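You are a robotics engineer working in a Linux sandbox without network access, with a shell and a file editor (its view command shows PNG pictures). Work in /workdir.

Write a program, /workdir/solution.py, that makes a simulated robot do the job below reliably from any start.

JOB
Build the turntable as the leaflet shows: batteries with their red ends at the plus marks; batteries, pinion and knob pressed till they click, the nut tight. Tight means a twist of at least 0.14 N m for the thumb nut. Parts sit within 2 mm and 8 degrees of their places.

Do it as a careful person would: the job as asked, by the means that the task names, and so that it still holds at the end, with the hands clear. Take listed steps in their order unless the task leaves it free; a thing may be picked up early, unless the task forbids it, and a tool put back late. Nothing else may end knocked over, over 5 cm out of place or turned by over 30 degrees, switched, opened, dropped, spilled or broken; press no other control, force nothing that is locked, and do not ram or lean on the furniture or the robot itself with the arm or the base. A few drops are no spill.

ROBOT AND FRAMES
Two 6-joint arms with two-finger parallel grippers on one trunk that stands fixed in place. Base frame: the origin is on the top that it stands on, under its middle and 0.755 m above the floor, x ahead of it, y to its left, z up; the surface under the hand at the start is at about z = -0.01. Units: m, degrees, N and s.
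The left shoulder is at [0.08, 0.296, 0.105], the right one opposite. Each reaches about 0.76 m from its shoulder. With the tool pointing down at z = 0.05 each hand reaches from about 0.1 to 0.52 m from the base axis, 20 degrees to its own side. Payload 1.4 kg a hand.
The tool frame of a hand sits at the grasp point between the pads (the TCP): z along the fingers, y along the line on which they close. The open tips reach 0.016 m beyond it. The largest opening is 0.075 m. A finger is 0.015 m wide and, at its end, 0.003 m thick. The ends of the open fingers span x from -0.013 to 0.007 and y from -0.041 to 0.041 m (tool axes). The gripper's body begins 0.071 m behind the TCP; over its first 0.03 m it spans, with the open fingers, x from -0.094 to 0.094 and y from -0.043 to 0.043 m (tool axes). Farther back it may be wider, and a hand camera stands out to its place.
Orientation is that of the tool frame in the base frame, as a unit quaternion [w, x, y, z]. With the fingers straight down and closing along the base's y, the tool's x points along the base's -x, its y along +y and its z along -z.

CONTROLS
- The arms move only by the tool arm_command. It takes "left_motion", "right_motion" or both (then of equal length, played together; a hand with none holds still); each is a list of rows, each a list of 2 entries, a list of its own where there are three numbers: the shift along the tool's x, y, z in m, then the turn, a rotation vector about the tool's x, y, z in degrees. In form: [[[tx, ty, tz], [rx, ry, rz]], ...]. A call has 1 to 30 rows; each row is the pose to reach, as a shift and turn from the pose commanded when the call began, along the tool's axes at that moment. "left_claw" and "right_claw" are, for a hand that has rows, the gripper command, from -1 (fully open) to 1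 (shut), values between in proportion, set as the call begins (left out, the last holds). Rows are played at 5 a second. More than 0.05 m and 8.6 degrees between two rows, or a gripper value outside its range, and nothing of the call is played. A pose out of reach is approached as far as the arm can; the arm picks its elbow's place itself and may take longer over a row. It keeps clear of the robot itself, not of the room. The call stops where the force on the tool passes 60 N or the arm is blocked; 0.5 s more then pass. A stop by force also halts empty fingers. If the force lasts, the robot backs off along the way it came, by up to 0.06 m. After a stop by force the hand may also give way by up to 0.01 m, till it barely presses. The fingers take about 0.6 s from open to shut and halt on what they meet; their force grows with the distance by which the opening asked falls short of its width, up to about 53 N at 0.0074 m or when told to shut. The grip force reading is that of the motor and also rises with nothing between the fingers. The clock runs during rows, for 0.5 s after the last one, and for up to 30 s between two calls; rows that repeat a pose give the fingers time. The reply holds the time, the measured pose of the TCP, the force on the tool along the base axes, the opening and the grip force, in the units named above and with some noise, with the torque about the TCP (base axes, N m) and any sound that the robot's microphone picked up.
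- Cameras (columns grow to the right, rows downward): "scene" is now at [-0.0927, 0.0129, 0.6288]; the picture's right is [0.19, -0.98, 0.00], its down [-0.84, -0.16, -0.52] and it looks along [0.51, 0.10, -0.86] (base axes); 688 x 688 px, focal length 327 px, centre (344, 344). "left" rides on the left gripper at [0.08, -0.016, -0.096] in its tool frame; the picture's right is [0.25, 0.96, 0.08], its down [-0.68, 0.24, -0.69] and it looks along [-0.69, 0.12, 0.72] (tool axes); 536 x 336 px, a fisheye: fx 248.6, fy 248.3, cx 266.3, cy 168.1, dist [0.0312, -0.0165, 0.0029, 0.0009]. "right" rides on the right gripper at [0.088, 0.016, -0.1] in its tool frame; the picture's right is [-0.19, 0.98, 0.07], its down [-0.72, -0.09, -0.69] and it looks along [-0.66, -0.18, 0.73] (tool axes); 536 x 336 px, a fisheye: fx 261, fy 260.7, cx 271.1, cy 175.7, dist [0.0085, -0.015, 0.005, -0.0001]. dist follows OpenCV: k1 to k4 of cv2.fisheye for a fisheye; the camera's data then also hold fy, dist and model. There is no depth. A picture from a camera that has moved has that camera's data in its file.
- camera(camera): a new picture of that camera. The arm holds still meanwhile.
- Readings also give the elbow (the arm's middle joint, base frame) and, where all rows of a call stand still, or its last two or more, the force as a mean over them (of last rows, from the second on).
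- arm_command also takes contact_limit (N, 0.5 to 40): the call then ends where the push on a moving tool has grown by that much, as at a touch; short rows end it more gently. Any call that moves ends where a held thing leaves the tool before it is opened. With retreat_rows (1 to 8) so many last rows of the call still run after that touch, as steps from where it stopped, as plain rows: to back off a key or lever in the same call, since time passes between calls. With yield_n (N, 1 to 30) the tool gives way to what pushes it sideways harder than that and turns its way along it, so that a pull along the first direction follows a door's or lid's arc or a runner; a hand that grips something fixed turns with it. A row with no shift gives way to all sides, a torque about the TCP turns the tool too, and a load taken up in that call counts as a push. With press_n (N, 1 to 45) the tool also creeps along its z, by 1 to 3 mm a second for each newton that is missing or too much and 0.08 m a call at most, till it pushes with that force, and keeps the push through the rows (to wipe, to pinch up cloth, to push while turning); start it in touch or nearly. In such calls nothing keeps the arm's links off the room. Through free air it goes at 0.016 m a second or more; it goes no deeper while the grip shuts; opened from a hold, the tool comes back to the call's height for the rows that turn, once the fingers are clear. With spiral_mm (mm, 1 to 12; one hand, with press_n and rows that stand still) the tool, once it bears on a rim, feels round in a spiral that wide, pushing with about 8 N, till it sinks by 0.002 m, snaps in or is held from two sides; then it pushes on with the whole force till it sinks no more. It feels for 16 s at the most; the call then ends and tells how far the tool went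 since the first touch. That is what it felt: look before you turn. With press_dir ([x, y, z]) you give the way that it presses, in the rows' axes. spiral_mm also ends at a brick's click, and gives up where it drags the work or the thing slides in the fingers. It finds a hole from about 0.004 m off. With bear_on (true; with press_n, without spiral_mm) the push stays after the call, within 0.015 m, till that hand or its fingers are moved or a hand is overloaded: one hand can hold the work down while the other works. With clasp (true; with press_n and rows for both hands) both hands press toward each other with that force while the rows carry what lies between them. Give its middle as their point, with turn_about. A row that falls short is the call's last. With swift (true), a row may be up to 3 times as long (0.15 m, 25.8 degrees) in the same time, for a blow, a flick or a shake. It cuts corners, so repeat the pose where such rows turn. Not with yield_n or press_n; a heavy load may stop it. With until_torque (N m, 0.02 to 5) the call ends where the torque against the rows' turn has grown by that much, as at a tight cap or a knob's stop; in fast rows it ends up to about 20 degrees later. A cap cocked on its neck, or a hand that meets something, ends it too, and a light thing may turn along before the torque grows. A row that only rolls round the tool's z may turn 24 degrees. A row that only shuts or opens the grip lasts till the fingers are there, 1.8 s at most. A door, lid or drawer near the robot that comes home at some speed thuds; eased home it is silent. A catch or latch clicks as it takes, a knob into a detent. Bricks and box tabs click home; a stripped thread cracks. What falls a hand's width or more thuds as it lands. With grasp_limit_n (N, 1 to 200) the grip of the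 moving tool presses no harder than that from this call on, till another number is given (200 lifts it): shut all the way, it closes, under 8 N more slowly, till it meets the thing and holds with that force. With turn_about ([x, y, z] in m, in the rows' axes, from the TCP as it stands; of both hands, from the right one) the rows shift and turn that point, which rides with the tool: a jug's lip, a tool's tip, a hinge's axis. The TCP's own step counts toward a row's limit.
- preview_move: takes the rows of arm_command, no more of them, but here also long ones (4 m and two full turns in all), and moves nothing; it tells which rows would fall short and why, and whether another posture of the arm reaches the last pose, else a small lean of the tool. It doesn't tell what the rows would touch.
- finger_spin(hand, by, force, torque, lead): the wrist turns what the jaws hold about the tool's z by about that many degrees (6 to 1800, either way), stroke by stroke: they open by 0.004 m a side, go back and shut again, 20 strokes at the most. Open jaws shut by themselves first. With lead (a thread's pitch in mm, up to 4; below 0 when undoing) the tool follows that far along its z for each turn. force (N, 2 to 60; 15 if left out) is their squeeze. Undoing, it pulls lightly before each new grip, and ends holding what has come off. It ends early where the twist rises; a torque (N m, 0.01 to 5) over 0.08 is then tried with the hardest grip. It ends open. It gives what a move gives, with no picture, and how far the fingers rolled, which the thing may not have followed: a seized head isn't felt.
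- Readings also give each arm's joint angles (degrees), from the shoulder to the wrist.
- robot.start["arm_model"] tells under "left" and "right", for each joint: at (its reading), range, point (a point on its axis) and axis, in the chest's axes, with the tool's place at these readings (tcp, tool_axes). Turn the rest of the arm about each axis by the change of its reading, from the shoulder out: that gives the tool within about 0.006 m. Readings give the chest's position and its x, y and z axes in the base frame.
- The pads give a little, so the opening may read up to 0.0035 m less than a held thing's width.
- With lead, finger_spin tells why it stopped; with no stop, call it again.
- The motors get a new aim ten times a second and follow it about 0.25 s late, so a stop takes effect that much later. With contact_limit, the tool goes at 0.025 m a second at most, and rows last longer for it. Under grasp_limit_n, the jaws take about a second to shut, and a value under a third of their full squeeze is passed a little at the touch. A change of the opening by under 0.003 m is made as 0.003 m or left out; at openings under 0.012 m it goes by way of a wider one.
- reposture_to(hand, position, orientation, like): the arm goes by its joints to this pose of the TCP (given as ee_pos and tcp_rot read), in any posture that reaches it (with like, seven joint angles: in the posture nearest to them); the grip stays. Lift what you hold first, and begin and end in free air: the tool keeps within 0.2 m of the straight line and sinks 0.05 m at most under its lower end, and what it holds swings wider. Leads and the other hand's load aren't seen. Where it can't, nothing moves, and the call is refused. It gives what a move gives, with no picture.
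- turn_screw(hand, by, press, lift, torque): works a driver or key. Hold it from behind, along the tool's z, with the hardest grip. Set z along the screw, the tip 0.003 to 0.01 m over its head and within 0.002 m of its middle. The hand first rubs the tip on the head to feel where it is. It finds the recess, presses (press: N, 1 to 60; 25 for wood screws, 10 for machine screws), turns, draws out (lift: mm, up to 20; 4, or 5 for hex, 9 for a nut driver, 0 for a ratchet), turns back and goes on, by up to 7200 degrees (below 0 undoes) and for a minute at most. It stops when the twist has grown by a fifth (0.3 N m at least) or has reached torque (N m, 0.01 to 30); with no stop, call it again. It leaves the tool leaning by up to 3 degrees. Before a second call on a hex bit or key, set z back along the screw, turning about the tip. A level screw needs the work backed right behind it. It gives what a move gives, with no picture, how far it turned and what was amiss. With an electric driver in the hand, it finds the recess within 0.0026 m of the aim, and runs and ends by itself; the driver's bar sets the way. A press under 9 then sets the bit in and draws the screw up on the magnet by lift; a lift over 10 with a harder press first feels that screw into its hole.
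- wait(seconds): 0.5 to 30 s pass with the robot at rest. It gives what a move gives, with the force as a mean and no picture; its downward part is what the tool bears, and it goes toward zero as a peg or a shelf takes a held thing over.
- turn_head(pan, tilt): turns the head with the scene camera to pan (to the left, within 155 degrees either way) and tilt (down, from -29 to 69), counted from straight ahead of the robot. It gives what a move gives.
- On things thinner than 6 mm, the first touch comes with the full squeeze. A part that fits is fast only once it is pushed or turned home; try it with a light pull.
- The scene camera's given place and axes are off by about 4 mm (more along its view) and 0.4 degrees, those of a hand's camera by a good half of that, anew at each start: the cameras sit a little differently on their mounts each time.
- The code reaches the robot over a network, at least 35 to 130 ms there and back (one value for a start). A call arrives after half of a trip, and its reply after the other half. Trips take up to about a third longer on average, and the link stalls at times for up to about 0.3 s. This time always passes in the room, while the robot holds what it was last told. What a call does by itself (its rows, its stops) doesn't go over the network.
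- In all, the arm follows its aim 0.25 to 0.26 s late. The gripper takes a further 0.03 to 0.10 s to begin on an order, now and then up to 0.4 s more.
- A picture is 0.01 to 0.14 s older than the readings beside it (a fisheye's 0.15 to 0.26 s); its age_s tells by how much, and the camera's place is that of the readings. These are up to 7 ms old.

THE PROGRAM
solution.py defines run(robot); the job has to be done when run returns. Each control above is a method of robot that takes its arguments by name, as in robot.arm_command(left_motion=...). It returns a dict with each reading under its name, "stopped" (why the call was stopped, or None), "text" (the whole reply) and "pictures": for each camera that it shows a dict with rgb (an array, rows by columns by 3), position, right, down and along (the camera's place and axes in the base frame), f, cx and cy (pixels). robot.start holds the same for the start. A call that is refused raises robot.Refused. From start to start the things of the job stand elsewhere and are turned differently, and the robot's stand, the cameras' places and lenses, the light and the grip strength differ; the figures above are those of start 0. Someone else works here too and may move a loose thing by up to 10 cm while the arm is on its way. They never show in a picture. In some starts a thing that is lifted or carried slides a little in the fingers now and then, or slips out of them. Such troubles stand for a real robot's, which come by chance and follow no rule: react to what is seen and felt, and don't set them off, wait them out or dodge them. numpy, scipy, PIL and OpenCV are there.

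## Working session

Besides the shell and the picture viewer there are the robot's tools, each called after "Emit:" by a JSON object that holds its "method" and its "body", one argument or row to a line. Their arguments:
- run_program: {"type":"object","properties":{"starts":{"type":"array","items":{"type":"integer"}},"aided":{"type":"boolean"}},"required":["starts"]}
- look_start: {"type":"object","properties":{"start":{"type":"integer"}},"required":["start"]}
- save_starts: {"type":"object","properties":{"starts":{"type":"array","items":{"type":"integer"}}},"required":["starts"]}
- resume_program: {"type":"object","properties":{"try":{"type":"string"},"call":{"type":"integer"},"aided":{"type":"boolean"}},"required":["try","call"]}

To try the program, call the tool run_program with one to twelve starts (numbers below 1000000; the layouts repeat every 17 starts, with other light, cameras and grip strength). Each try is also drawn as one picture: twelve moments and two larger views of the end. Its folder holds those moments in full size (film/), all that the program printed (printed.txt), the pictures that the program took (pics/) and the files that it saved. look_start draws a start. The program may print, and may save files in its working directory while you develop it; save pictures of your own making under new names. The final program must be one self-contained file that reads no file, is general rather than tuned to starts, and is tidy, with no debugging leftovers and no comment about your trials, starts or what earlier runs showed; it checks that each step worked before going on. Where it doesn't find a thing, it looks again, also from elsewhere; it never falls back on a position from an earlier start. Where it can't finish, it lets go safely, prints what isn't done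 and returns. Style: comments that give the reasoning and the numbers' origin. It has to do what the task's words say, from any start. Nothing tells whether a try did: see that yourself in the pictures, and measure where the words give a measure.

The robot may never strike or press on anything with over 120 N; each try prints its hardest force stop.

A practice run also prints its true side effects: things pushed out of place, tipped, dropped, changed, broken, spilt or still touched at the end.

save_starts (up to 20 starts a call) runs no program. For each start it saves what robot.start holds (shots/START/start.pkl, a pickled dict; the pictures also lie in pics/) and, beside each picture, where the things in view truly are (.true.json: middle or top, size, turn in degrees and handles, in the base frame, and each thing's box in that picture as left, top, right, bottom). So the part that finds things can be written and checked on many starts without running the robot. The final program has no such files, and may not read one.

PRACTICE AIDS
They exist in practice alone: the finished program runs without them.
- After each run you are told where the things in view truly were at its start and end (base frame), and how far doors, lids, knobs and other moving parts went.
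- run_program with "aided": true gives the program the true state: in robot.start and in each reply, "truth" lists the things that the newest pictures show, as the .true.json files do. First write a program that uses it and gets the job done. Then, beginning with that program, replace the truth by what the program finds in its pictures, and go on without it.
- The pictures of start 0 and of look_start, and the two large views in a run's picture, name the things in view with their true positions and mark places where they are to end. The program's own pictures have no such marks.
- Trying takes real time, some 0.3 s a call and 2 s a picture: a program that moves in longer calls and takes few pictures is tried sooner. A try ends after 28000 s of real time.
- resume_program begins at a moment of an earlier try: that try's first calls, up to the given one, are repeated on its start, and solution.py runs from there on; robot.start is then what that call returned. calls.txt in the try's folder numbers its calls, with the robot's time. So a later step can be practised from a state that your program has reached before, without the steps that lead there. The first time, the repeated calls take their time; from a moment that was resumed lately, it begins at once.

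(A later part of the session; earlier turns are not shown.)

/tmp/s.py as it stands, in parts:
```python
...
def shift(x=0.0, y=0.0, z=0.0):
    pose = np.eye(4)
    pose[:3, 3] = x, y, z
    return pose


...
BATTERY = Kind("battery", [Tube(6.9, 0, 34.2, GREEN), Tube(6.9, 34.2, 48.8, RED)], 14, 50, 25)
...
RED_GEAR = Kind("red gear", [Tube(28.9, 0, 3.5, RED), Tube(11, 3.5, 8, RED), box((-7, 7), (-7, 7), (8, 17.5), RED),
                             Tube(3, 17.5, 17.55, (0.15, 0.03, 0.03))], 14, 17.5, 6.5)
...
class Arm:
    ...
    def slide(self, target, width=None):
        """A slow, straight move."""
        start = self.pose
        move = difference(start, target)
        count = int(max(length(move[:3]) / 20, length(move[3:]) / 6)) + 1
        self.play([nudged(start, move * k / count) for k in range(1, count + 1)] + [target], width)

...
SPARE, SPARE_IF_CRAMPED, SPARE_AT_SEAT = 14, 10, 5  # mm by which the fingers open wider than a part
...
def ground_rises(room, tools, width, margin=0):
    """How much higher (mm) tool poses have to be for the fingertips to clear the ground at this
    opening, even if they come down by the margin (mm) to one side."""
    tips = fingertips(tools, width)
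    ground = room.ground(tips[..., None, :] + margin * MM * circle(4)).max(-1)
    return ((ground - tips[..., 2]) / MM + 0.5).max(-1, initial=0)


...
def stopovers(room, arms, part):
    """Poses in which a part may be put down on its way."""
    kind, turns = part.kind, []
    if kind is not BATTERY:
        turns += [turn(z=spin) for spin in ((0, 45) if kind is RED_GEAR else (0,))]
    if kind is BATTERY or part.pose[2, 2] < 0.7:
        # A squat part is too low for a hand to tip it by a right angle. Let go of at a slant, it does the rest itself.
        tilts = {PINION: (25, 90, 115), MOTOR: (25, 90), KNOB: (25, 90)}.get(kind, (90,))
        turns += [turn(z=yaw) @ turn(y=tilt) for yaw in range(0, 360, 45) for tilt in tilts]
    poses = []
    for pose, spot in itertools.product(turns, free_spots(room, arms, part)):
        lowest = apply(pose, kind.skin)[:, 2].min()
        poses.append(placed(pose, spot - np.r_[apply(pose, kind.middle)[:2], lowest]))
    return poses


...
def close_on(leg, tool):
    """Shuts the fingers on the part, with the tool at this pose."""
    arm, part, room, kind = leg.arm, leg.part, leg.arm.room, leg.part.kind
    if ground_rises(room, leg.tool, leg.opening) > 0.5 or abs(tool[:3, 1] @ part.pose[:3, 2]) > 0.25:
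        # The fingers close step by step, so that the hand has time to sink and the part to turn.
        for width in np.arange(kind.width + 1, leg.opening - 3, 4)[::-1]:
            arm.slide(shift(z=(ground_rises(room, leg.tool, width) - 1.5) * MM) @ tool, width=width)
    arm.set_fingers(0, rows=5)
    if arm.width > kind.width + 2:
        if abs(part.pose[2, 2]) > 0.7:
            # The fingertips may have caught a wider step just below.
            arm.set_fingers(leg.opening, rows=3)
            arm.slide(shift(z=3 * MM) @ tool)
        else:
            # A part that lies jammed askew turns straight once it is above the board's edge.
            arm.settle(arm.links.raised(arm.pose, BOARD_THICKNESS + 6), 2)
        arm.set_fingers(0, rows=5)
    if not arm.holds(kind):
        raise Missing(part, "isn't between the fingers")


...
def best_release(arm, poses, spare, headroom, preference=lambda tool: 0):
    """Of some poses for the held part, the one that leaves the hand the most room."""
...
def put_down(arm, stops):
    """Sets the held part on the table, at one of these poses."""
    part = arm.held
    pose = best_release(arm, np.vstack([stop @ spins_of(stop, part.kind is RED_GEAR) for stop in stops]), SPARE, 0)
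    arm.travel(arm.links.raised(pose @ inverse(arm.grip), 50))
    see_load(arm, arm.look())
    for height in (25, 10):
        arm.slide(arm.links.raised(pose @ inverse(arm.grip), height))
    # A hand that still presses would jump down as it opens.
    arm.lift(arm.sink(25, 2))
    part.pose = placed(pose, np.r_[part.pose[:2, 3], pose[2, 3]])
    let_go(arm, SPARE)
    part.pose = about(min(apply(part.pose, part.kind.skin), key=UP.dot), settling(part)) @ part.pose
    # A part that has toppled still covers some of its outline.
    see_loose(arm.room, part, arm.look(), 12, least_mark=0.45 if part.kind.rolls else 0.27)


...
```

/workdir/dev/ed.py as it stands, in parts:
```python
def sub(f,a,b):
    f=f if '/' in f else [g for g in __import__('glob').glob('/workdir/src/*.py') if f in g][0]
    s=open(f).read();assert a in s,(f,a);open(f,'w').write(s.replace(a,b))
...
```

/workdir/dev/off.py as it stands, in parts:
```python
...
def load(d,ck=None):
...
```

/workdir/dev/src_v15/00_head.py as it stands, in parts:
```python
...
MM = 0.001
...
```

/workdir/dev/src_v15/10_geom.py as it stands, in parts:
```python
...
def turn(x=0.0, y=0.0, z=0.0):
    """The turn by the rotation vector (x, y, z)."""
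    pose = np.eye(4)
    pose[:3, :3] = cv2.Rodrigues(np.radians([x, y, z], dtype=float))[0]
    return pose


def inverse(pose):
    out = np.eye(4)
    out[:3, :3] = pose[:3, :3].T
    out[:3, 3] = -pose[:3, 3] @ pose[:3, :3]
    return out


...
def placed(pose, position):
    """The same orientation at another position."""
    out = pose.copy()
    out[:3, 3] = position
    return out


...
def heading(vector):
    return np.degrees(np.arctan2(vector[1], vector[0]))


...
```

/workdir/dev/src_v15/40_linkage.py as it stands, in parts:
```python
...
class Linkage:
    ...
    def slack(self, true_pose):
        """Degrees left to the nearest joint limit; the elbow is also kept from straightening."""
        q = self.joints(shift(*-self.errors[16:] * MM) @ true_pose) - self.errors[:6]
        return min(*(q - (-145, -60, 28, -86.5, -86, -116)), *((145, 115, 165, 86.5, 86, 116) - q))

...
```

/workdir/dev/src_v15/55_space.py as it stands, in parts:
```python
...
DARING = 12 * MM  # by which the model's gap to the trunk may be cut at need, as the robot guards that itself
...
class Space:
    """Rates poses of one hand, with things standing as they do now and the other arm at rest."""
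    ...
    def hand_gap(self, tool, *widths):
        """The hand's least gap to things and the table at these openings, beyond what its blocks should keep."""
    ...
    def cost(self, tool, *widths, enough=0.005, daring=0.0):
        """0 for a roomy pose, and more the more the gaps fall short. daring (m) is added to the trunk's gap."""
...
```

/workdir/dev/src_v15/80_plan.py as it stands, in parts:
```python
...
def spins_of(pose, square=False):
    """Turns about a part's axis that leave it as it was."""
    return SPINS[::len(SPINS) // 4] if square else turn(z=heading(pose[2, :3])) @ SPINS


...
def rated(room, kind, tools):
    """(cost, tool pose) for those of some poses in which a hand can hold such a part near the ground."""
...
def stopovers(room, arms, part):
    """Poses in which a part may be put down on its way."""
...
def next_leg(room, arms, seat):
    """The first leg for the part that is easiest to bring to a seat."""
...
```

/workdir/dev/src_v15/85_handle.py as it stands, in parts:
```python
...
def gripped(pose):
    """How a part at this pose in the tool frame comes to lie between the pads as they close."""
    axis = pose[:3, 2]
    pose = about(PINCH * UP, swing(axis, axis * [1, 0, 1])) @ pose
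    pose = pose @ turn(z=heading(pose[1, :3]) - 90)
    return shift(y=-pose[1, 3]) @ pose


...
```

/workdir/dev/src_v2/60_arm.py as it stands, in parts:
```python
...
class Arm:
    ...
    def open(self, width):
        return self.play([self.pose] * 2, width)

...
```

```bash
cd /workdir && cat src/40_linkage.py src/55_space.py src/60_arm.py
```

```text
# ----------------------------------------------------------------------------
# The arm's links, and the errors between its readings and where it truly is.
# ----------------------------------------------------------------------------

DOWN = turn(y=180)  # fingers straight down, closing along the base's y

# Link sizes as robot.start["arm_model"] gives them. The TCP lies 44 mm off the last axis.
UPPER_ARM = np.array([0, 0, 0.264])
FOREARM = np.array([0.245, 0, 0.060])
WRIST = np.array([0, 0, -0.074])
HAND = np.array([0.044, 0, 0.1662])
SHOULDER = np.array([0.02, 0, 0])
STIFFNESS = np.array([80, 80, 80, 10, 10, 10])  # N m per radian, measured by pressing on the table


class Linkage:
    """Kinematics of one arm. Joint angles are counted alike for both arms: the first,
    fifth and sixth from straight ahead, the others as the robot reads them."""

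    # What may be wrong: six joint zeros (degrees), the sag of four joints (degrees per N m), the
    # hand's seat (mm, degrees) and the foot's place (mm). Means and spreads are measured by camera.
    USUAL = np.r_[0, -0.9, 0, 0, 0, 0, 0.08, 0.05, 0.55, 0.1, 0, 0, -1.5, np.zeros(6)]
    SPREAD = np.r_[0.6, 0.7, 0.7, 2.2, 1.6, 2.5, 0.05, 0.07, 0.2, 0.5, 0.6, 0.6, 1.2, 0.25, 0.25, 0.25, 12, 6, 4]

    def __init__(self, side):
        self.base = np.array([0.06, 0.3 if side == "left" else -0.3, 0.105])
        self.errors = self.USUAL.copy()

    def frames(self, q):
        """Poses of the shoulder, the elbow, the wrist and the tool."""
        shoulder = shift(*self.base) @ turn(z=q[0]) @ shift(*SHOULDER)
        elbow = shoulder @ turn(y=q[1]) @ shift(*UPPER_ARM)
        wrist = elbow @ turn(y=q[2] - 90) @ shift(*FOREARM) @ turn(y=q[3] - 90)
        tool = wrist @ shift(*WRIST) @ turn(x=q[4]) @ turn(z=q[5]) @ DOWN @ shift(*HAND)
        return shoulder, elbow, wrist, tool

    def joints(self, tool):
        """The joint angles for a tool pose; out of reach, the elbow comes out straight."""
        centre = apply(tool, -HAND) - self.base
        swivel = heading(centre)
        back = turn(z=-swivel)
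        m = (back @ tool @ DOWN)[:3, :3]
        pitch, roll, spin = np.degrees([np.arctan2(m[0, 2], m[2, 2]), -np.arcsin(np.clip(m[1, 2], -1, 1)),
                                        np.arctan2(m[1, 0], m[1, 1])])
        wrist = apply(back, centre) - apply(turn(y=pitch), WRIST) - SHOULDER
        a, b = length(UPPER_ARM), length(FOREARM)
        bend = np.arccos(np.clip((wrist @ wrist - a * a - b * b) / (2 * a * b), -1, 1))
        lift = np.degrees(np.arctan2(wrist[0], wrist[2]) - np.arctan2(b * np.sin(bend), a + b * np.cos(bend)))
        elbow = np.degrees(bend + np.arctan2(FOREARM[2], FOREARM[0]))
        return np.array([swivel, lift, elbow, pitch - lift - elbow + 180, roll, spin])

    def yaw(self, tool):
        """The heading of an upright hand, counted on beyond half a turn."""
        return self.joints(tool)[[0, 5]].sum()

    def bones(self, tool):
        """Points along the arm's column, its upper arm, its forearm and its hand."""
        corners = [self.base * [1, 1, 0], *(frame[:3, 3] for frame in self.frames(self.joints(tool)))]
        return [np.linspace(a, b, 9) for a, b in zip(corners, corners[1:])]

    def upright(self, swivel, reach, height, yaw=0.0):
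        """A pose with the fingers straight down, in polar coordinates round the arm's column."""
        return shift(*self.base[:2], height) @ turn(z=swivel) @ shift(reach) @ turn(z=yaw) @ DOWN

    def sweep(self, start, end, pace=1.0):
        """Poses along a straight line in joint space; at full pace 35 mm or 8 degrees apart."""
        first, last = self.joints(start), self.joints(end)
        quarters = [self.frames(q)[3] for q in np.linspace(first, last, 5)]
        moves = np.array([difference(a, b) for a, b in zip(quarters, quarters[1:])])
        count = int(4 / pace * max(length(moves[:, :3]).max() / 35, length(moves[:, 3:]).max() / 8)) + 1
        return [self.frames(q)[3] for q in np.linspace(first, last, count + 1)[1:]]

    def slips(self, q, errors):
        """By how much the true joint angles exceed the readings q."""
        shoulder, elbow, wrist, tool = self.frames(q)
        flat = inverse(shoulder)
        elbow_x, wrist_x = (flat @ elbow)[0, 3], (flat @ wrist)[0, 3]
        hand = apply(flat @ tool, [-0.04, 0, -0.11])
        # Torques of rough weights: 12 N at the elbow, 10 N each at the wrist and the hand.
        torques = np.array([12 * elbow_x + 10 * (wrist_x + hand[0]), 10 * (wrist_x + hand[0] - 2 * elbow_x),
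                            10 * (hand[0] - wrist_x), -10 * hand[1]])
        return errors[:6] + np.r_[0, errors[6:10] * torques, 0]

    def true_pose(self, reading, errors=None):
        errors = self.errors if errors is None else errors
        q = self.joints(reading)
        return shift(*errors[16:] * MM) @ nudged(self.frames(q + self.slips(q, errors))[3], errors[10:16])

    def oddity(self, errors):
        """How unusual such errors are, in standard deviations. Straight ahead of the
        shoulder, the readings are set to give the fingertips' place within about 2 mm."""
        home = placed(DOWN, self.base + [0.24, 0, -0.055])
        return np.r_[(errors - self.USUAL) / self.SPREAD, difference(home, self.true_pose(home, errors))[:3] / 2]

    def reading(self, true_pose):
        """The reading at which the tool truly has this pose."""
        q = self.joints(shift(*-self.errors[16:] * MM) @ true_pose @ inverse(nudged(np.eye(4), self.errors[10:16])))
        return self.frames(q - self.slips(q - self.slips(q, self.errors), self.errors))[3]

    def slack(self, true_pose):
        """Degrees left to the nearest joint limit; the elbow is also kept from straightening."""
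        q = self.joints(shift(*-self.errors[16:] * MM) @ true_pose) - self.errors[:6]
        return min(*(q - (-145, -60, 28, -86.5, -86, -116)), *((145, 115, 165, 86.5, 86, 116) - q))

    def raised(self, tool, height):
        """The pose this much (mm) higher. Far out, the hand has to lean outward to get there.
        Close to its column it has to move outward, as soon as the fingers are clear of a part."""
        outward = (tool[:3, 3] - self.base) * [1, 1, 0]
        escape = np.clip(0.115 - length(outward), 0, 0.7 * max(0, height - 15) * MM)
        pose, axis = shift(*escape * unit(outward) + height * MM * UP) @ tool, unit(np.cross(outward, UP))
        leaning = [about(pose[:3, 3], turn(*axis * lean)) @ pose for lean in range(0, 31)]
        return next((each for each in leaning if self.slack(each) > min(2, self.slack(tool) - 1)), pose)

    def pushing(self, aim, tool, point, force):
        """The command, instead of this aim, at which a blocked tool pushes its point with this force."""
        q = self.joints(tool)
        levers = [apply(self.frames(q + 0.01 * axis)[3], point) - apply(tool, point) for axis in np.eye(6)]
        return self.frames(self.joints(aim) + np.degrees(np.array(levers) / np.radians(0.01) @ force / STIFFNESS))[3]


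# ----------------------------------------------------------------------------
# How much space an arm has, and free ways for it.
# ----------------------------------------------------------------------------

CRAMPED = 8  # from about this cost on, an arm is likely to touch something
ARM_RADIUS, ELBOW_RADIUS = 0.036, 0.06
MAST = np.vstack([np.linspace(0 * UP, 0.15 * UP, 6), np.linspace(0.15 * UP, (-0.12, 0, 0.6), 12)])
# The fifth joint's motor stands far out from the wrist, on the side away from the shoulder.
WRIST_MOTOR = Block([(x, 32 * y, 32 * z - 74) for x in (0, 104) for y, z, _ in circle(12)], BLACK)
DARING = 12 * MM  # by which the model's gap to the trunk may be cut at need, as the robot guards that itself
# The gaps, as in Space.gaps, that a moving arm should keep: it trails and sags by up to a centimetre.
ROOMY = np.array([2, 0.02 + DARING, 0.025, 0.018])


@functools.cache
def hand_shell(width):
    """The hand's blocks at this opening, each with the gap (m) that it should keep."""
    rail, *fingers = finger_solids(width)
    camera = Block([(x, y, z) for y in (-42, 42) for x, z in
                    ((97, -83), (113, -100), (85, -130), (-10, -130), (-10, -105))], BLACK)
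    wrist = Block([(30 * x - 44, 30 * y, z) for x, y, _ in circle(10) for z in (-200, -100)], BLACK)
    # The farther from the fingertips, the less exactly the hand is steered.
    return [*zip(fingers, np.array([0, 1, 3] * 2) * MM), (rail, 4 * MM), (camera, 4 * MM), (wrist, 12 * MM)]


def short(value, enough):
    """0 while the value is enough; 1 when it is down to nothing."""
    return np.maximum(0.0, 1 - value / np.asarray(enough)) ** 2


def cheapest(options, *more_costs, limit=np.inf):
    """The total cost and the best of some (cost, option). The further costs are slow functions
    of an option, so each is only reckoned for an option that still leads."""
    queue = sorted((cost, order, 0, option) for order, (cost, option) in enumerate(options))
    while queue and queue[0][0] < limit:
        cost, order, stage, option = heapq.heappop(queue)
        if stage == len(more_costs):
            return cost, option
        heapq.heappush(queue, (cost + more_costs[stage](option), order, stage + 1, option))
    return np.inf, None


def shortest_path(legs, more_cost, limit=np.inf):
    """The cost and the nodes of the best path from node 0 to node 1. legs(node) gives (cost, next
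    node); more_cost(node, next node) is slow, and only reckoned for a leg that is about to be used."""
    order, done = itertools.count(), set()
    queue = [(0, next(order), True, [0])]
    while queue and queue[0][0] < limit:
        cost, _, checked, path = heapq.heappop(queue)
        if path[-1] in done:
            continue
        if not checked:
            heapq.heappush(queue, (cost + more_cost(*path[-2:]), next(order), True, path))
        elif path[-1] == 1:
            return cost, path
        else:
            done.add(path[-1])
            for more, node in legs(path[-1]):
                heapq.heappush(queue, (cost + more, next(order), False, [*path, node]))
    return np.inf, []


class Space:
    """Rates poses of one hand, with things standing as they do now and the other arm at rest."""

    def __init__(self, arm, without=None):
        self.arm, self.links, self.room = arm, arm.links, arm.room
        points = self.room.points(without or arm.held)
        self.tall, self.tree = points[points[:, 2] > 0.06], KDTree(points)
        self.columns = np.ascontiguousarray(np.c_[points, np.ones(len(points))].T, np.float32)
        self.trunk = np.vstack([MAST, *arm.other.links.bones(arm.other.rest)])

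    def hand_gap(self, tool, *widths):
        """The hand's least gap to things and the table at these openings, beyond what its blocks should keep."""
        shell = [entry for width in widths for entry in hand_shell(round(width))]
        gaps = [apply(tool, block.corners)[:, 2].min() - self.room.level - keep for block, keep in shell if keep]
        # Only what lies within 0.04 m of the hand's bounding box is of interest.
        x, y, z = local = np.float32(inverse(tool)[:3]) @ self.columns
        local = local[:, (abs(x) < 0.15) & (abs(y) < 0.1) & (z < 0.055)].T
        return min(gaps + [block.least_distance(local, 0.04 + keep) - keep for block, keep in shell])

    def load_gap(self, kind, pose):
        """The least gap between a carried part and things, walls or the table."""
        skin = apply(pose, kind.skin[::1 + len(kind.skin) // 600])
        return min(self.tree.query(skin, distance_upper_bound=0.04)[0].min(), self.room.wall_gaps(skin).min(),
                   skin[:, 2].min() - self.room.level)

    def arm_gaps(self, tool, width):
        """The gaps to the robot's own trunk, and from the arm's high parts to the room."""
        _, elbow, wrist, _ = self.links.frames(self.links.joints(tool))
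        blocks = [(WRIST_MOTOR, wrist), *((block, tool) for block, _ in hand_shell(round(width)))]
        outermost = np.vstack([elbow[:3, 3] + ELBOW_RADIUS * circle(16),
                               *(apply(pose, block.corners) for block, pose in blocks)])
        # The other arm rests only about where it should, so it is given a wider berth.
        column, upper_arm, forearm, _ = self.links.bones(tool)
        trunk = [(np.r_[column, upper_arm], ARM_RADIUS), (self.trunk, ARM_RADIUS + 0.025)]
        return (min(length(forearm[:, None] - self.trunk).min() - ARM_RADIUS - ELBOW_RADIUS - 0.025,
                    *(block.distance(apply(inverse(pose), bones)).min() - radius
                      for block, pose in blocks for bones, radius in trunk)),
                min(WRIST_MOTOR.least_distance(apply(inverse(wrist), self.tall), 0.1),
                    self.room.wall_gaps(outermost).min()))

    def gaps(self, tool, width):
        """Degrees left to a joint limit, the two gaps of the arm and that of the hand."""
        to_trunk, to_room = self.arm_gaps(tool, width)
        return np.array([self.links.slack(tool), to_trunk + DARING, to_room, self.hand_gap(tool, width)])

    def cost(self, tool, *widths, enough=0.005, daring=0.0):
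        """0 for a roomy pose, and more the more the gaps fall short. daring (m) is added to the trunk's gap."""
        slack = self.links.slack(tool)
        if slack < 0:
            return np.inf
        to_trunk, to_room = self.arm_gaps(tool, max(widths))
        cost = short(slack, 6) + CRAMPED * short([to_trunk + daring, to_room], 0.01 + enough) @ (1, 2)
        if cost < 4 * CRAMPED:
            gap = self.hand_gap(tool, *widths)
            cost += short(gap, (enough, 0.012)) @ (4, 0.5) + 2 * max(0, -gap / MM)
        return cost

    def is_blind(self, tool):
        """Whether a wall of the housing stands between the camera and the fingertips."""
        sight_line = apply(tool, np.linspace(16 * MM * UP, self.arm.mount[:3, 3], 30))
        inside = self.room.in_housing(sight_line[sight_line[:, 2] < self.room.housing.pose[2, 3] + WALL * MM])
        return inside.any() and not inside.all()

    def refusal(self, tool, width):
        """The cost of a pose that the robot's own guard against meeting itself bars, or nearly. That
        guard works with other shapes, and steps in anywhere from 45 mm of this model's gap down."""
        spare = self.arm.spare(tool, width) if self.arm_gaps(tool, width)[0] < 0.045 else np.inf
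        return 8 * short(spare, 16) if spare >= 0 else np.inf


def waypoints(links, ends):
    """Poses by which a hand may get round things: above and beside its two ends, and half way
    out from the shoulder, where there is room to turn the wrist."""
    poses = []
    for end in ends:
        inward = unit((links.base - end[:3, 3]) * [1, 1, 0])
        poses += [links.raised(shift(*inward * reach) @ end, rise)
                  for reach in (0, 0.06, -0.06) for rise in (25, 50, 80, 120)]
        for other, (reach, height) in itertools.product(ends, ((0.2, 0.15), (0.26, 0.15), (0.26, 0.09))):
            poses.append(links.upright(links.joints(end)[0], reach, height, links.joints(other)[5]))
    return poses


def free_way(arm, target, width, share):
    """The rows of the shortest way to the target that keeps this share of the roomy gaps, if there is one."""
    space, links, ends = Space(arm), arm.links, [arm.pose, target]

    def gaps(pose):
        found = space.gaps(pose, width)
        if arm.held:
            found[3] = min(found[3], space.load_gap(arm.held.kind, pose @ arm.grip))
        return found / ROOMY

    at_ends = [gaps(end) for end in ends]
    if links.slack(target) < -1:
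        return []

    def is_free(pose):
        # Near a cramped end it is enough that the gaps grow, to the full over 100 mm.
        needed = [there + share * length(difference(end, pose)) / 100 - 0.15 for end, there in zip(ends, at_ends)]
        return (gaps(pose) >= np.minimum(share, np.minimum(*needed))).all()

    nodes = ends + waypoints(links, ends)
    # The arm's big joints move the hand much farther than those of the wrist.
    joints = np.array([links.joints(node) for node in nodes]) * [1, 1, 1, 0.5, 0.5, 0.3]
    to_go = length(joints - joints[1])

    def detours(a):
        return zip(length(joints - joints[a]) + to_go - to_go[a] + 3, range(len(nodes)))

    def blocked(a, b):
        return 0 if all(map(is_free, links.sweep(nodes[a], nodes[b], pace=0.4)[::-1])) else np.inf

    _, path = shortest_path(detours, blocked)
    # The repeated row keeps the arm from cutting the corner.
    return [row for a, b in zip(path, path[1:]) for row in (*links.sweep(nodes[a], nodes[b]), nodes[b])]


# ----------------------------------------------------------------------------
# One arm with its camera.
# ----------------------------------------------------------------------------

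def read_pose(reply, side):
    pose = shift(*reply[side + "_ee_pos"])
    pose[:3, :3] = Rotation.from_quat(np.roll(reply[side + "_tcp_rot"], -1)).as_matrix()
    return pose


def camera_pose(data):
    pose = shift(*data["position"])
    pose[:3, :3] = Rotation.from_matrix(np.c_[data["right"], data["down"], data["along"]]).as_matrix()
    return pose


def as_rows(moves):
    return [[(move[:3] * MM).tolist(), move[3:].tolist()] for move in np.round(moves, 2)]


class Arm:
    def __init__(self, robot, side, room):
        self.robot, self.side, self.room = robot, side, room
        self.links = Linkage(side)
        self.rest = self.lookout(40 if side == "left" else 0)
        self.other = None
        self.gains = np.ones(3)
        # The part in the fingers, its pose in the tool frame as last seen, and as it was gripped.
        self.held = self.grip = self.first_grip = None
        self.clicked = False
        self.note(robot.start)
        self.aim = self.reading  # the commanded pose, but for an unknown constant
        self.data = robot.start["pictures"].get(side) or robot.camera(camera=side)["pictures"][side]
        self.given_mount = self.mount = inverse(self.reading) @ camera_pose(self.data)

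    def note(self, reply):
        self.reading = read_pose(reply, self.side)
        self.width = reply[self.side + "_gripper_width"] / MM
        self.force, self.moment = (np.array(reply[self.side + name]) for name in ("_wrist_force", "_moment"))
        if self.held:
            self.held.pose = self.pose @ self.grip
        return reply

    @property
    def pose(self):
        """Where the tool truly is, as well as that is known."""
        return self.links.true_pose(self.reading)

    def look(self):
        self.data = self.robot.camera(camera=self.side)["pictures"][self.side]
        self.reading = camera_pose(self.data) @ inverse(self.given_mount)
        return self.develop(self.data, self.width)

    def develop(self, data, width):
        """A picture from the camera's data, with the calibration as it is now."""
        tool = self.links.true_pose(camera_pose(data) @ inverse(self.given_mount))
        return Picture(data, tool @ self.mount, self.gains, (finger_solids(width), tool))

    def send(self, moves, width=None, **options):
        """One arm_command, with rows given as steps for nudged()."""
        options[self.side + "_motion"] = as_rows(moves)
        if width is not None:
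            options[self.side + "_claw"] = float(np.clip(1 - 2 * width / OPEN, -1, 1))
        expected = nudged(self.reading, moves[-1])
        try:
            reply = self.note(self.robot.arm_command(**options))
        except self.robot.Refused as refusal:
            raise Trouble(f"a move was refused: {refusal}") from None
        self.aim = self.reading if reply["stopped"] else nudged(self.aim, moves[-1])
        # A pop tells that a part has come off again.
        for sound in re.findall(r"\b(snap|click|pop)", reply["text"]):
            self.clicked = sound != "pop"
        harmless = "torque grew" if self.held else "left the tool"
        if reply["stopped"] and harmless not in reply["stopped"]:
            raise Trouble(reply["stopped"])
        if "out of reach" in reply["text"] and length(difference(expected, self.reading)) > 15:
            raise Trouble("a pose was out of reach")
        return reply

    def play(self, poses, width=None, **options):
        """Moves through these poses, and returns why it stopped short, if so. Rows count from the last command,
        not from where the soft joints have come to rest, so rows taken from the reading also cancel the sag."""
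        ahead, stopped = [self.links.reading(pose) for pose in poses], None
        while ahead and not stopped:
            # A call takes 30 rows, at most 50 mm and 8.6 degrees apart.
            rows = [self.reading]
            while ahead and len(rows) <= 30:
                move = difference(rows[-1], ahead[0])
                count = np.ceil(max(length(move[:3]) / 48, length(move[3:]) / 8.4))
                rows.append(nudged(rows[-1], move / count) if count > 1 else ahead.pop(0))
            stopped = self.send([difference(rows[0], row) for row in rows[1:]], width, **options)["stopped"]
            # Friction and light touches account for up to 20 N.
            if length(self.force) > 30:
                raise Trouble("the hand has met something")
        return stopped

    def spare(self, pose, width):
        """How much nearer (mm, up to 16) than this pose the robot would let the hand come to its column."""
        # The answer depends on where the other arm is, and much on the opening.
        self.other.park()
        if not self.held and abs(self.width - width) > 3:
            self.fly(self.rest, width)
        inward = unit((self.links.base - pose[:3, 3]) * [1, 1, 0])
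        way = self.links.sweep(self.pose, self.links.raised(pose, 60), pace=4)[-12:]
        poses = way + [shift(*(gap * inward + rise * UP) * MM) @ pose for gap in range(0, 17, 2) for rise in (15, 0)]
        moves = [difference(self.reading, self.links.reading(each)) for each in poses]
        for last, move in zip(moves, moves[1:]):
            # Beyond half a turn the rows have to count on, or they would go back the long way round.
            if last[3:] @ move[3:] < -90 ** 2:
                move[3:] -= 360 * unit(move[3:])
        text = self.robot.preview_move(**{self.side + "_motion": as_rows(moves)})["text"]
        barred = [int(row) - len(way) for rows in re.findall(r"short: row ([\d, ]+)", text) for row in rows.split(",")]
        return min(((row - 3) // 2 * 2 for row in barred if row >= 0), default=16)

    def slide(self, target, width=None):
        """A slow, straight move."""
        start = self.pose
        move = difference(start, target)
        count = int(max(length(move[:3]) / 20, length(move[3:]) / 6)) + 1
        self.play([nudged(start, move * k / count) for k in range(1, count + 1)] + [target], width)

    def lift(self, height):
        self.play([self.links.raised(self.pose, rise) for rise in (*np.arange(15, height, 15), height, height)])

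    def settle(self, target, within, tries=3):
        """Repeats a move till friction leaves the tool this near (mm) to its target."""
        for _ in range(tries):
            if length(difference(self.pose, target) * [1, 1, 0.6, 0.5, 0.5, 0.3]) > within:
                self.slide(target)

    def set_fingers(self, width, rows=2, **options):
        self.send(np.zeros((rows, 6)), width, **options)

    def holds(self, kind):
        """Whether the opening is that of such a part; the pads give by up to 3.5 mm."""
        return -4.5 < self.width - kind.width < 2

    # The force reading is mostly friction. How far the command has run ahead of the
    # tool tells a touch much better: one millimetre is about one newton.

    @property
    def lead(self):
        """The command as seen from the tool."""
        return inverse(self.reading) @ self.aim

    def lag(self, free_lead):
        """How far (mm) the tool has been held up since it had this lead."""
        return ((self.reading @ free_lead)[2, 3] - self.aim[2, 3]) / MM

    def command(self, aim):
        """Moves the command itself, 10 mm a row at most."""
        move = difference(self.aim, aim)
        return self.send([*np.linspace(0, move, 2 + int(length(move) / 8))[1:], move])

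    def sink(self, depth, most_lag, sideways=lambda: np.zeros(2)):
        """Goes down by this depth (mm) or till the tool is held up, and returns the lag.
        Each step also goes sideways() mm."""
        free_lead, lowest = self.lead, self.pose[2, 3] - depth * MM
        while self.lag(free_lead) < most_lag and self.pose[2, 3] > lowest:
            self.play([shift(*sideways() * MM, -2.5 * MM) @ self.pose] * 2)
            if self.lag(free_lead) < 0.6:
                free_lead = self.lead
        return self.lag(free_lead)

    def press(self, point, least, most):
        """Pushes a point of the tool frame down with the least force, and ever harder till it has clicked."""
        start, tool = self.aim, self.reading

        def moved():
            return apply(self.reading, point) - apply(tool, point)

        for force in np.arange(5, most + 1, 5):
            # The command follows the point as it sinks, and opposes a drift sideways.
            self.command(self.links.pushing(shift(*moved() * [-0.5, -0.5, 1]) @ start, tool, point, -force * UP))
            # Empty fingers are off a battery's back after 5 mm; a held part may settle by 6 mm.
            slipping = length(moved()[:2]) > (8 if self.held else 5) * MM
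            # The robot halts at 60 N.
            if (self.clicked and force >= least) or slipping or length(self.force) > 52:
                break
        # The force is taken off where the hand is now, as going back up would pull the part out again.
        for _ in range(2):
            self.command(shift(*moved() * [slipping, slipping, 1]) @ start)

    def lookout(self, swivel, yaw=0):
        """A high pose near the arm's own foot, where it meets nothing even in an unknown room."""
        return self.links.upright(swivel, 0.2, 0.15, yaw)

    def choose_rest(self):
        """An arm at rest is turned away from the other one as far as its wall allows."""
        space = Space(self)
        rests = [self.lookout(np.sign(self.links.base[1]) * swivel) for swivel in range(40, 0, -2)]
        self.rest = next((rest for rest in rests if space.arm_gaps(rest, OPEN)[1] > 0.045), self.rest)

    def park(self):
        if length(difference(self.pose, self.rest)) > 25:
            self.fly(self.rest)

    def travel(self, target, width=None):
        self.other.park()
        self.fly(target, width)

    def fly(self, target, width=None):
        """A move through the air that keeps clear of things."""
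        for share in (1, 0.5, 0.2, 0):
            way = free_way(self, target, max(self.width, width or 0), share)
            log('way', share, len(way or []))
            if way:
                return self.play(way, width=width)
        raise Trouble("there is no free way for the hand")
```

```bash
cd /workdir && cat dev/off.py; cat src/50_room.py; grep -n "^ *#691" runs/069_start251/log.txt | cut -c1-700
```

```text
# offline helpers
import sys;sys.path.insert(0,'/workdir/dev')
import lib
from lib import *
class _S: log=open('/tmp/off.log','w',buffering=1);n=0;truth=None
lib.SPY=_S
def load(d,ck=None):
    f=sorted(glob.glob(d+'/ck*.pkl'),key=lambda f:int(f.split('ck')[-1][:-4]))[-1] if ck is None else f'{d}/ck{ck}.pkl'
    st=pickle.load(open(f,'rb'));sh=shots(d+'/shots.pk');T={}
    for s in sh:
        for t in s['truth'] or []:
            k=(t['name'],)+tuple(np.round(t['centre'],3))
            if not any(o[0]==k[0] and length(np.array(o[1:])-k[1:])<.005 for o in T): T[k]=t
    A={a.side:a for a in st['arms']}
    for a in st['arms']: a.rest=a.lookout(40 if a.side=='left' else 0)
    return st,A,sh,list(T.values())
def named(T,n): return [t for t in T if t['name']==n]
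def true_housing(T):
    h=named(T,'turntable housing')[0];l=named(T,'turntable leaflet')[0]
    yaw=heading(np.array(l['centre'])-h['centre'])-heading([.125,.3195])
    return shift(*h['centre'][:2],h['foot_top_z'][0])@turn(z=yaw)
def true_board(T): return true_housing(T)@shift(.05,-.043)
def dirs(n): return sorted(glob.glob(f'/workdir/runs/{n}_*'),key=lambda d:int(d.split('start')[1]))
def survey_data(d):
    st,A,sh,T=load(d);room=st['room'];room.parts=[room.board,Part(FEET,np.eye(4))]+[p for p in room.parts if p.kind.name in('housing','platter')]
    return st,A,room,T,[A[s['cam']].develop(s,s['read'][s['cam']+'_gripper_width']*1e3) for s in sh[2:]]
class Replay:
    """feeds recorded pictures back, for the steps up to the survey's end"""
def rebuild(d):
    """calibration from the recorded shots of a run"""
    sh=shots(d+'/shots.pk');room=Room();arms=[]
    class R: start=None
    for side in('left','right'):
        s=[s for s in sh if s['cam']==side][0];R.start=dict(s['read'],pictures={side:s});a=Arm(R,side,room);arms.append(a)
        a.look=lambda a=a,s=s:a.develop(s,a.width);calibrate_mount(a);del a.look;a.robot=None
    arms[0].other,arms[1].other=arms[::-1];A={a.side:a for a in arms}
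    S=[(A[s['cam']],s) for s in sh[2:16]];find_board(room,developed(S))
    for a in arms: balance_colours(a,developed(S,a))
    room.housing=find_big(room,HOUSING,developed(S));platter=find_big(room,PLATTER,developed(S));room.parts+=[room.housing,platter];sg=[]
    for i,s in enumerate(sh[16:38]):
        arm=A[s['cam']];part=platter if 10<=i<18 else room.housing;arm.reading=camera_pose(s)@inverse(arm.given_mount)
        fit=sight(room,part,arm.develop(s,75),spread(30,30,6,10),slide=40)
        if fit.support>.6 and fit.count>60:
            sg.append((arm,arm.reading,part,inverse(arm.pose)@fit.pose,np.linalg.inv(np.linalg.cholesky(fit.doubt+spread(1,1,.2,.2)))));solve_links(arms,sg)
    room.board.pose[2,3]=room.housing.pose[2,3];find_board(room,developed(S))
    pickle.dump(dict(arms=arms,room=room),open(d+'/ck999.pkl','wb'))
def survey_set(d):
    """room with only the big parts, arms, truth and the pictures up to the survey's end"""
    d='/workdir/runs/'+d;f=sorted(glob.glob(d+'/ck*.pkl'),key=lambda f:int(f.split('ck')[-1][:-4]))
    st=pickle.load(open(f[0],'rb'));n=int(f[0].split('ck')[-1][:-4])
    if isinstance(st,dict): st=pickle.load(open(f[-1],'rb'));n=9999
    else:
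        st=dict(room=st.room,arms=st.arms)
        for l in open(d+'/log.txt'):
            if l.startswith('  #'): n=int(l.split()[0][1:])
            if l.startswith('redness'): break
    sh=[s for s in shots(d+'/shots.pk') if s['n']<=n];T={}
    for s in sh:
        for t in s['truth'] or []:
            k=(t['name'],)+tuple(np.round(t['centre'],3))
            if not any(o[0]==k[0] and length(np.array(o[1:])-k[1:])<.005 for o in T): T[k]=t
    A={a.side:a for a in st['arms']};room=st['room']
    for a in st['arms']: a.rest=a.lookout(40 if a.side=='left' else 0)
    room.parts=[room.board,Part(FEET,np.eye(4))]+[p for p in room.parts if p.kind.name in('housing','platter')]
    return st,room,list(T.values()),[A[s['cam']].develop(s,s['read'][s['cam']+'_gripper_width']*1e3) for s in sh[2:]]


# ----------------------------------------------------------------------------
# What is known of the room.
# ----------------------------------------------------------------------------

class Trouble(Exception):
    """A step didn't work."""


class Missing(Trouble):
    """A part has to be looked for again."""

    def __init__(self, part, what="isn't where it was"):
        super().__init__(f"the {part.kind.name} {what}")
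        self.part = part


class Defeat(Exception):
    """The job can't be finished."""


class Part:
    """A part that has been seen."""

    def __init__(self, kind, pose):
        self.kind, self.pose = kind, pose
        self.seat = None  # its pose in the housing's frame, once it is built in
        self.visits = 0  # how often a hand has come for it

    @property
    def middle(self):
        return apply(self.pose, self.kind.middle)

    def spread(self, xy, z, tilt, spin):
        return spread(xy, z, tilt, spin, self.pose, self.kind.middle)

    def raise_as_seen(self, picture, height):
        """Corrects the height along the line of sight, so that the part keeps its place in the picture."""
        backward = picture.eye - self.middle
        self.pose = shift(*backward / backward[2] * height) @ self.pose


class Room:
    def __init__(self):
        self.board = Part(BOARD, np.eye(4))
        self.housing = None
        self.parts = [self.board, Part(FEET, np.eye(4))]  # the housing will be one of them, too
        self.missed = []  # places where a part was thought to be, and wasn't
        self.failed = []  # tool poses with which a part was to be picked up, and wasn't

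    @property
    def level(self):
        return self.board.pose[2, 3]

    def on_board(self, points):
        """Points' x and y in the board's frame, in mm."""
        return np.moveaxis(apply(inverse(self.board.pose), points), -1, 0)[:2] / MM

    def in_housing(self, points):
        """Whether points lie between the housing's walls."""
        return (abs(apply(inverse(self.housing.pose), points)[..., :2]) < (97 * MM, 102 * MM)).all(-1)

    def ground(self, points):
        """The height of the bare table, the board or the housing's floor below these points."""
        heights = self.level - BOARD_THICKNESS * MM * ~board_covers(*self.on_board(points))
        if self.housing not in self.parts:
            return heights
        return np.where(self.in_housing(points), self.housing.pose[2, 3] + FLOOR * MM, heights)

    def is_flat_under(self, part):
        return np.ptp(self.ground(part.middle + part.kind.reach * circle(12))) == 0

    def sunk(self, part):
        """How deep a part's pose puts it into the ground. The board's edge is known to within 6 mm."""
        skin = apply(part.pose, part.kind.skin)
        return (self.ground(skin[:, None] + 6 * MM * circle(4)).min(1) - skin[:, 2]).max()

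    def wall_gaps(self, points):
        x, y = self.on_board(points)
        return np.minimum(BACK_WALL - x, SIDE_WALLS - abs(y)) * MM

    def is_open(self, points):
        """Whether a part can lie there: on the table, within the walls, and not under the leaflet."""
        x, y = self.on_board(points)
        return (x > TABLE_EDGE) & (self.wall_gaps(points) > 0) & ((x < LEAFLET_FOOT[0]) | (y < LEAFLET_FOOT[1]))

    def place(self, part, pose):
        part.pose = pose
        for other in self.parts:
            if other.seat is not None:
                other.pose = self.housing.pose @ other.seat

    def loose(self, kind):
        return [part for part in self.parts if part.kind is kind and part.seat is None]

    def beside(self, part):
        """Solids and poses of the other parts, which may hide this one or stand behind it."""
        return [(other.kind.solids, other.pose) for other in self.parts if other is not part
                and length(part.middle - other.middle) < part.kind.reach + other.kind.reach + 0.05]

    def points(self, without=None):
        """Points on everything that stands on the table."""
        return np.vstack([apply(self.board.pose, LEAFLET),
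                          *(apply(part.pose, part.kind.skin) for part in self.parts if part is not without)])

    def off_floor(self, points):
        """These points without those of the housing's floor, as a part may have fallen onto that."""
        return points[~self.in_housing(points) | (points[:, 2] > self.ground(points) + 2 * MM)]
1278:  #691 t951.4 l 5 [-30.8  -4.  -39.5]  -> [210.6 474.1   7.5] F [-0.4, -1.1, 1.9] w 15.4 52.0  left hand out of reach, approached as far as the arm can: row 1 (row 1: the arm would meet the robot's body; short by 0.015 m and 0.0 degrees)
```

```bash
cd /workdir && python dev/ov.py 300 069_start251 700 740; cat dev/ov.py | head -30
```

```text
# ov.py run from to [pattern] ... : montage of overlays
import sys,glob,cv2,numpy as np
a=sys.argv[1:];size=int(a.pop(0));ims=[]
while a:
    r,lo,hi=a[:3];a=a[3:];seen=set()
    for f in sorted(glob.glob(f'/workdir/runs/{r}/o*.jpg')):
        n=int(f.split('/o')[-1][:4])
        if int(lo)<=n<=int(hi): ims.append(cv2.resize(cv2.imread(f),(size,size),interpolation=cv2.INTER_AREA))
c=1300//size
while len(ims)%c: ims.append(0*ims[0])
cv2.imwrite('/tmp/a.png',np.vstack([np.hstack(ims[k:k+c]) for k in range(0,len(ims),c)]))
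```

View /tmp/a.png

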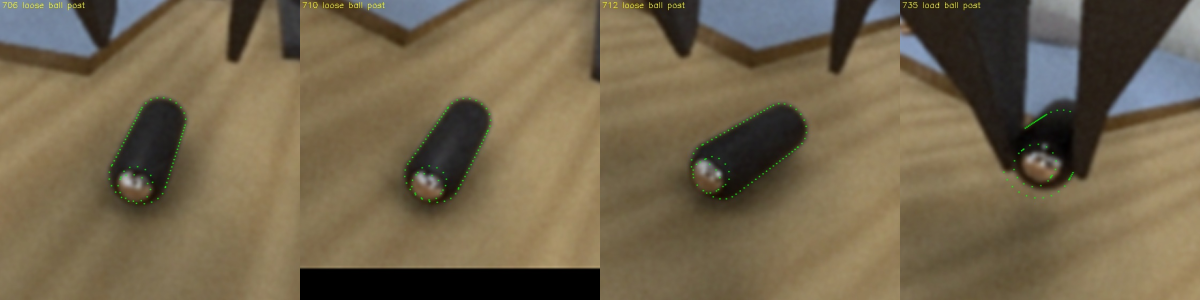

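```bash
cd /workdir && cat > /tmp/t1.py <<'E'
import sys;sys.path.insert(0,'dev')
from off import *
Space.refusal=lambda *a:0
job=pickle.load(open('runs/069_start251/ck706.pkl','rb'))
room,arms=job.room,job.arms
seat=job.seats[0]
leg=next_leg(room,arms,seat)
arm=leg.arm;part=leg.part
print(leg.stop, inverse(leg.tool)@part.pose)
g=gripped(inverse(leg.tool)@part.pose);print(g)
g=placed(turn(y=135)@turn(z=heading(g[1,:3])-90),np.array([-15.22,-.2,29.13])*MM)
arm.held=part;arm.grip=g;print(g)
stops=stopovers(room,arms,part)
for st in [leg.stop]+stops[:10]:
    poses=st@spins_of(st)
    opts=rated(room,part.kind,poses@inverse(g))
    sp=Space(arm)
    cs=[(round(sp.cost(t,13,29,daring=DARING),1),round(sp.hand_gap(t,13,29)*1e3,1),round(arm.links.slack(t))) for c,t in opts]
    print(st[:3,3].round(3),st[2,2].round(2),len(opts),sorted(cs)[:3])
E
python /tmp/t1.py; tail -3 /tmp/off.log
```

```text
[[ 1.    0.    0.    0.16]
 [ 0.    1.    0.   -0.05]
 [ 0.    0.    1.   -0.01]
 [ 0.    0.    0.    1.  ]] [[-0.61 -0.39  0.69 -0.02]
 [-0.2   0.92  0.34 -0.01]
 [-0.76  0.07 -0.64  0.03]
 [ 0.    0.    0.    1.  ]]
[[-0.68  0.    0.73 -0.02]
 [ 0.    1.   -0.    0.  ]
 [-0.73  0.   -0.68  0.03]
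 [ 0.    0.    0.    1.  ]]
[[-0.71 -0.    0.71 -0.02]
 [-0.    1.    0.   -0.  ]
 [-0.71 -0.   -0.71  0.03]
 [ 0.    0.    0.    1.  ]]
[ 0.16 -0.05 -0.01] 1.0 60 [(np.float64(30.7), np.float64(-5.7), 9), (np.float64(30.7), np.float64(-5.7), 16), (np.float64(31.1), np.float64(-5.7), 2)]
[ 0.14 -0.01 -0.01] 1.0 60 [(np.float64(30.8), np.float64(-5.7), 4), (np.float64(37.8), np.float64(-6.9), 9), (np.float64(101.3), np.float64(-15.6), 15)]
[ 0.2  -0.01 -0.01] 1.0 60 [(np.float64(37.7), np.float64(-5.7), 5), (np.float64(53.9), np.float64(-5.7), 11), (np.float64(71.2), np.float64(-5.7), 17)]
[ 0.14  0.05 -0.01] 1.0 60 [(np.float64(30.7), np.float64(-5.7), 9), (np.float64(31.5), np.float64(-5.7), 1), (np.float64(73.1), np.float64(-5.7), 7)]
[ 0.14 -0.07 -0.01] 1.0 60 [(np.float64(30.7), np.float64(-5.7), 11), (np.float64(30.7), np.float64(-5.7), 12), (np.float64(30.7), np.float64(-5.7), 19)]
[ 0.16 -0.05 -0.01] 1.0 60 [(np.float64(30.7), np.float64(-5.7), 9), (np.float64(30.7), np.float64(-5.7), 16), (np.float64(31.1), np.float64(-5.7), 2)]
[ 0.22 -0.07 -0.01] 1.0 60 [(np.float64(30.7), np.float64(-5.7), 9), (np.float64(30.7), np.float64(-5.7), 18), (np.float64(31.3), np.float64(-5.7), 1)]
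[ 0.14  0.01 -0.01] 1.0 60 [(np.float64(31.4), np.float64(-5.7), 1), (np.float64(71.8), np.float64(-11.9), 5), (np.float64(103.1), np.float64(-15.7), 8)]
[ 0.26 -0.11 -0.01] 1.0 60 [(np.float64(30.7), np.float64(-5.7), 5), (np.float64(30.7), np.float64(-5.7), 7), (np.float64(30.7), np.float64(-5.7), 16)]
[ 0.12 -0.01  0.  ] 0.0 10 [(inf, np.float64(-22.7), -32), (inf, np.float64(-19.5), -28), (inf, np.float64(-19.5), -17)]
[ 0.18 -0.01  0.  ] 0.0 10 [(inf, np.float64(-22.7), -44), (inf, np.float64(-19.5), -39), (inf, np.float64(-19.5), -27)]
plan ball post [143.55 -73.16   4.74] 1 inf []
plan ball post [143.55 -73.16   4.74] 1.3 30.8 [[143.0, -95.0, 5.0], (0, 47.0, 32.0), [160.0, -50.0, -7.0], (0, 0.0, 29.0), [283.0, 217.0, 9.0]]
first grasp 10.4 z [ 0.07 -0.65 -0.76] y [ 0.92  0.34 -0.2 ] 35
```

```bash
cd /workdir && cat dev/ed.py && cat > /tmp/e.py <<'E'
import sys;sys.path.insert(0,'dev')
from ed import *
sub('80','''    if kind is BATTERY or part.pose[2, 2] < 0.7:
''','''    if kind is BATTERY or min([part.pose[2, 2], *(-arm.grip[2, 2] for arm in arms if arm.held)]) < 0.7:
''')
sub('85','''    pose = best_release(arm, np.vstack([stop @ spins_of(stop, part.kind is RED_GEAR) for stop in stops]), SPARE, 0)
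''','''    poses = np.vstack([stop @ spins_of(stop, part.kind is RED_GEAR) for stop in stops])
    try:
        pose = best_release(arm, poses, SPARE, 0)
    except Trouble:
        # The part isn't held as planned. The hand may then do without room on the last 10 mm, where it feels its way.
        pose = shift(z=-10 * MM) @ best_release(arm, shift(z=10 * MM) @ poses, SPARE, 0)
''')
sub('85','''            arm.slide(shift(z=(ground_rises(room, leg.tool, width) - 1.5) * MM) @ tool, width=width)
''','''            lower = shift(z=(ground_rises(room, leg.tool, width) - 1.5) * MM) @ tool
            # A fingertip that bore ever harder on the ground would skid in the end.
            arm.slide(lower if arm.force[2] < 6 else arm.pose, width=width)
''')
E
python /tmp/e.py && python dev/build.py /tmp/s.py; grep -c "<pop" runs/069*/log.txt; grep -n "CHECKPOINT" runs/069_start262/log.txt | cut -c1-80
```

```text
def sub(f,a,b):
    f=f if '/' in f else [g for g in __import__('glob').glob('/workdir/src/*.py') if f in g][0]
    s=open(f).read();assert a in s,(f,a);open(f,'w').write(s.replace(a,b))
def between(f,a,b,new):
    f=f if '/' in f else [g for g in __import__('glob').glob('/workdir/src/*.py') if f in g][0]
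    s=open(f).read();i=s.index(a);j=s.index(b,i+1) if b else len(s);open(f,'w').write(s[:i]+new+s[j:])
undefined set() unused set()
unused in cast {'lying'}
unused in outline {'eye'}
2469 lines
runs/069_start240/log.txt:0
runs/069_start243/log.txt:0
runs/069_start247/log.txt:0
runs/069_start251/log.txt:0
runs/069_start259/log.txt:0
runs/069_start262/log.txt:0
runs/069_start263/log.txt:0
runs/069_start265/log.txt:0
runs/069_start272/log.txt:0
runs/069_start275/log.txt:0
305:CHECKPOINT battery 135 t 271.1 cpu 112 21:34:19
351:CHECKPOINT battery 163 t 318.3 cpu 115 21:35:25
425:CHECKPOINT battery 203 t 368.8 cpu 120 21:37:07
475:CHECKPOINT battery 234 t 405.7 cpu 122 21:37:52
543:CHECKPOINT battery 275 t 456.1 cpu 126 21:39:17
598:CHECKPOINT battery 311 t 508.4 cpu 133 21:40:21
665:CHECKPOINT motor 350 t 547.4 cpu 135 21:41:37
712:CHECKPOINT motor 379 t 580.3 cpu 137 21:42:12
783:CHECKPOINT pinion 419 t 628.7 cpu 141 21:43:17
832:CHECKPOINT pinion 447 t 659.3 cpu 144 21:43:52
910:CHECKPOINT blue gear 493 t 713.9 cpu 147 21:45:13
970:CHECKPOINT yellow gear 523 t 750.8 cpu 150 21:46:10
1037:CHECKPOINT red gear 560 t 797.9 cpu 155 21:47:28
1121:CHECKPOINT ball post 605 t 858.6 cpu 161 21:49:27
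1228:CHECKPOINT ball post 677 t 912.5 cpu 169 21:50:56
1327:CHECKPOINT ball post 738 t 966.8 cpu 176 21:52:34
1436:CHECKPOINT ball post 813 t 1027.7 cpu 185 21:54:11
1484:CHECKPOINT ball post 851 t 1044.5 cpu 190 21:54:33
1868:CHECKPOINT platter 1119 t 1218.2 cpu 222 21:58:10
1908:CHECKPOINT platter 1142 t 1250.5 cpu 226 21:58:50
1988:CHECKPOINT speed knob 1185 t 1303.3 cpu 230 22:00:07
2033:CHECKPOINT speed knob 1212 t 1335.6 cpu 233 22:00:46
2107:CHECKPOINT thumb nut 1259 t 1389.2 cpu 236 22:01:57
```

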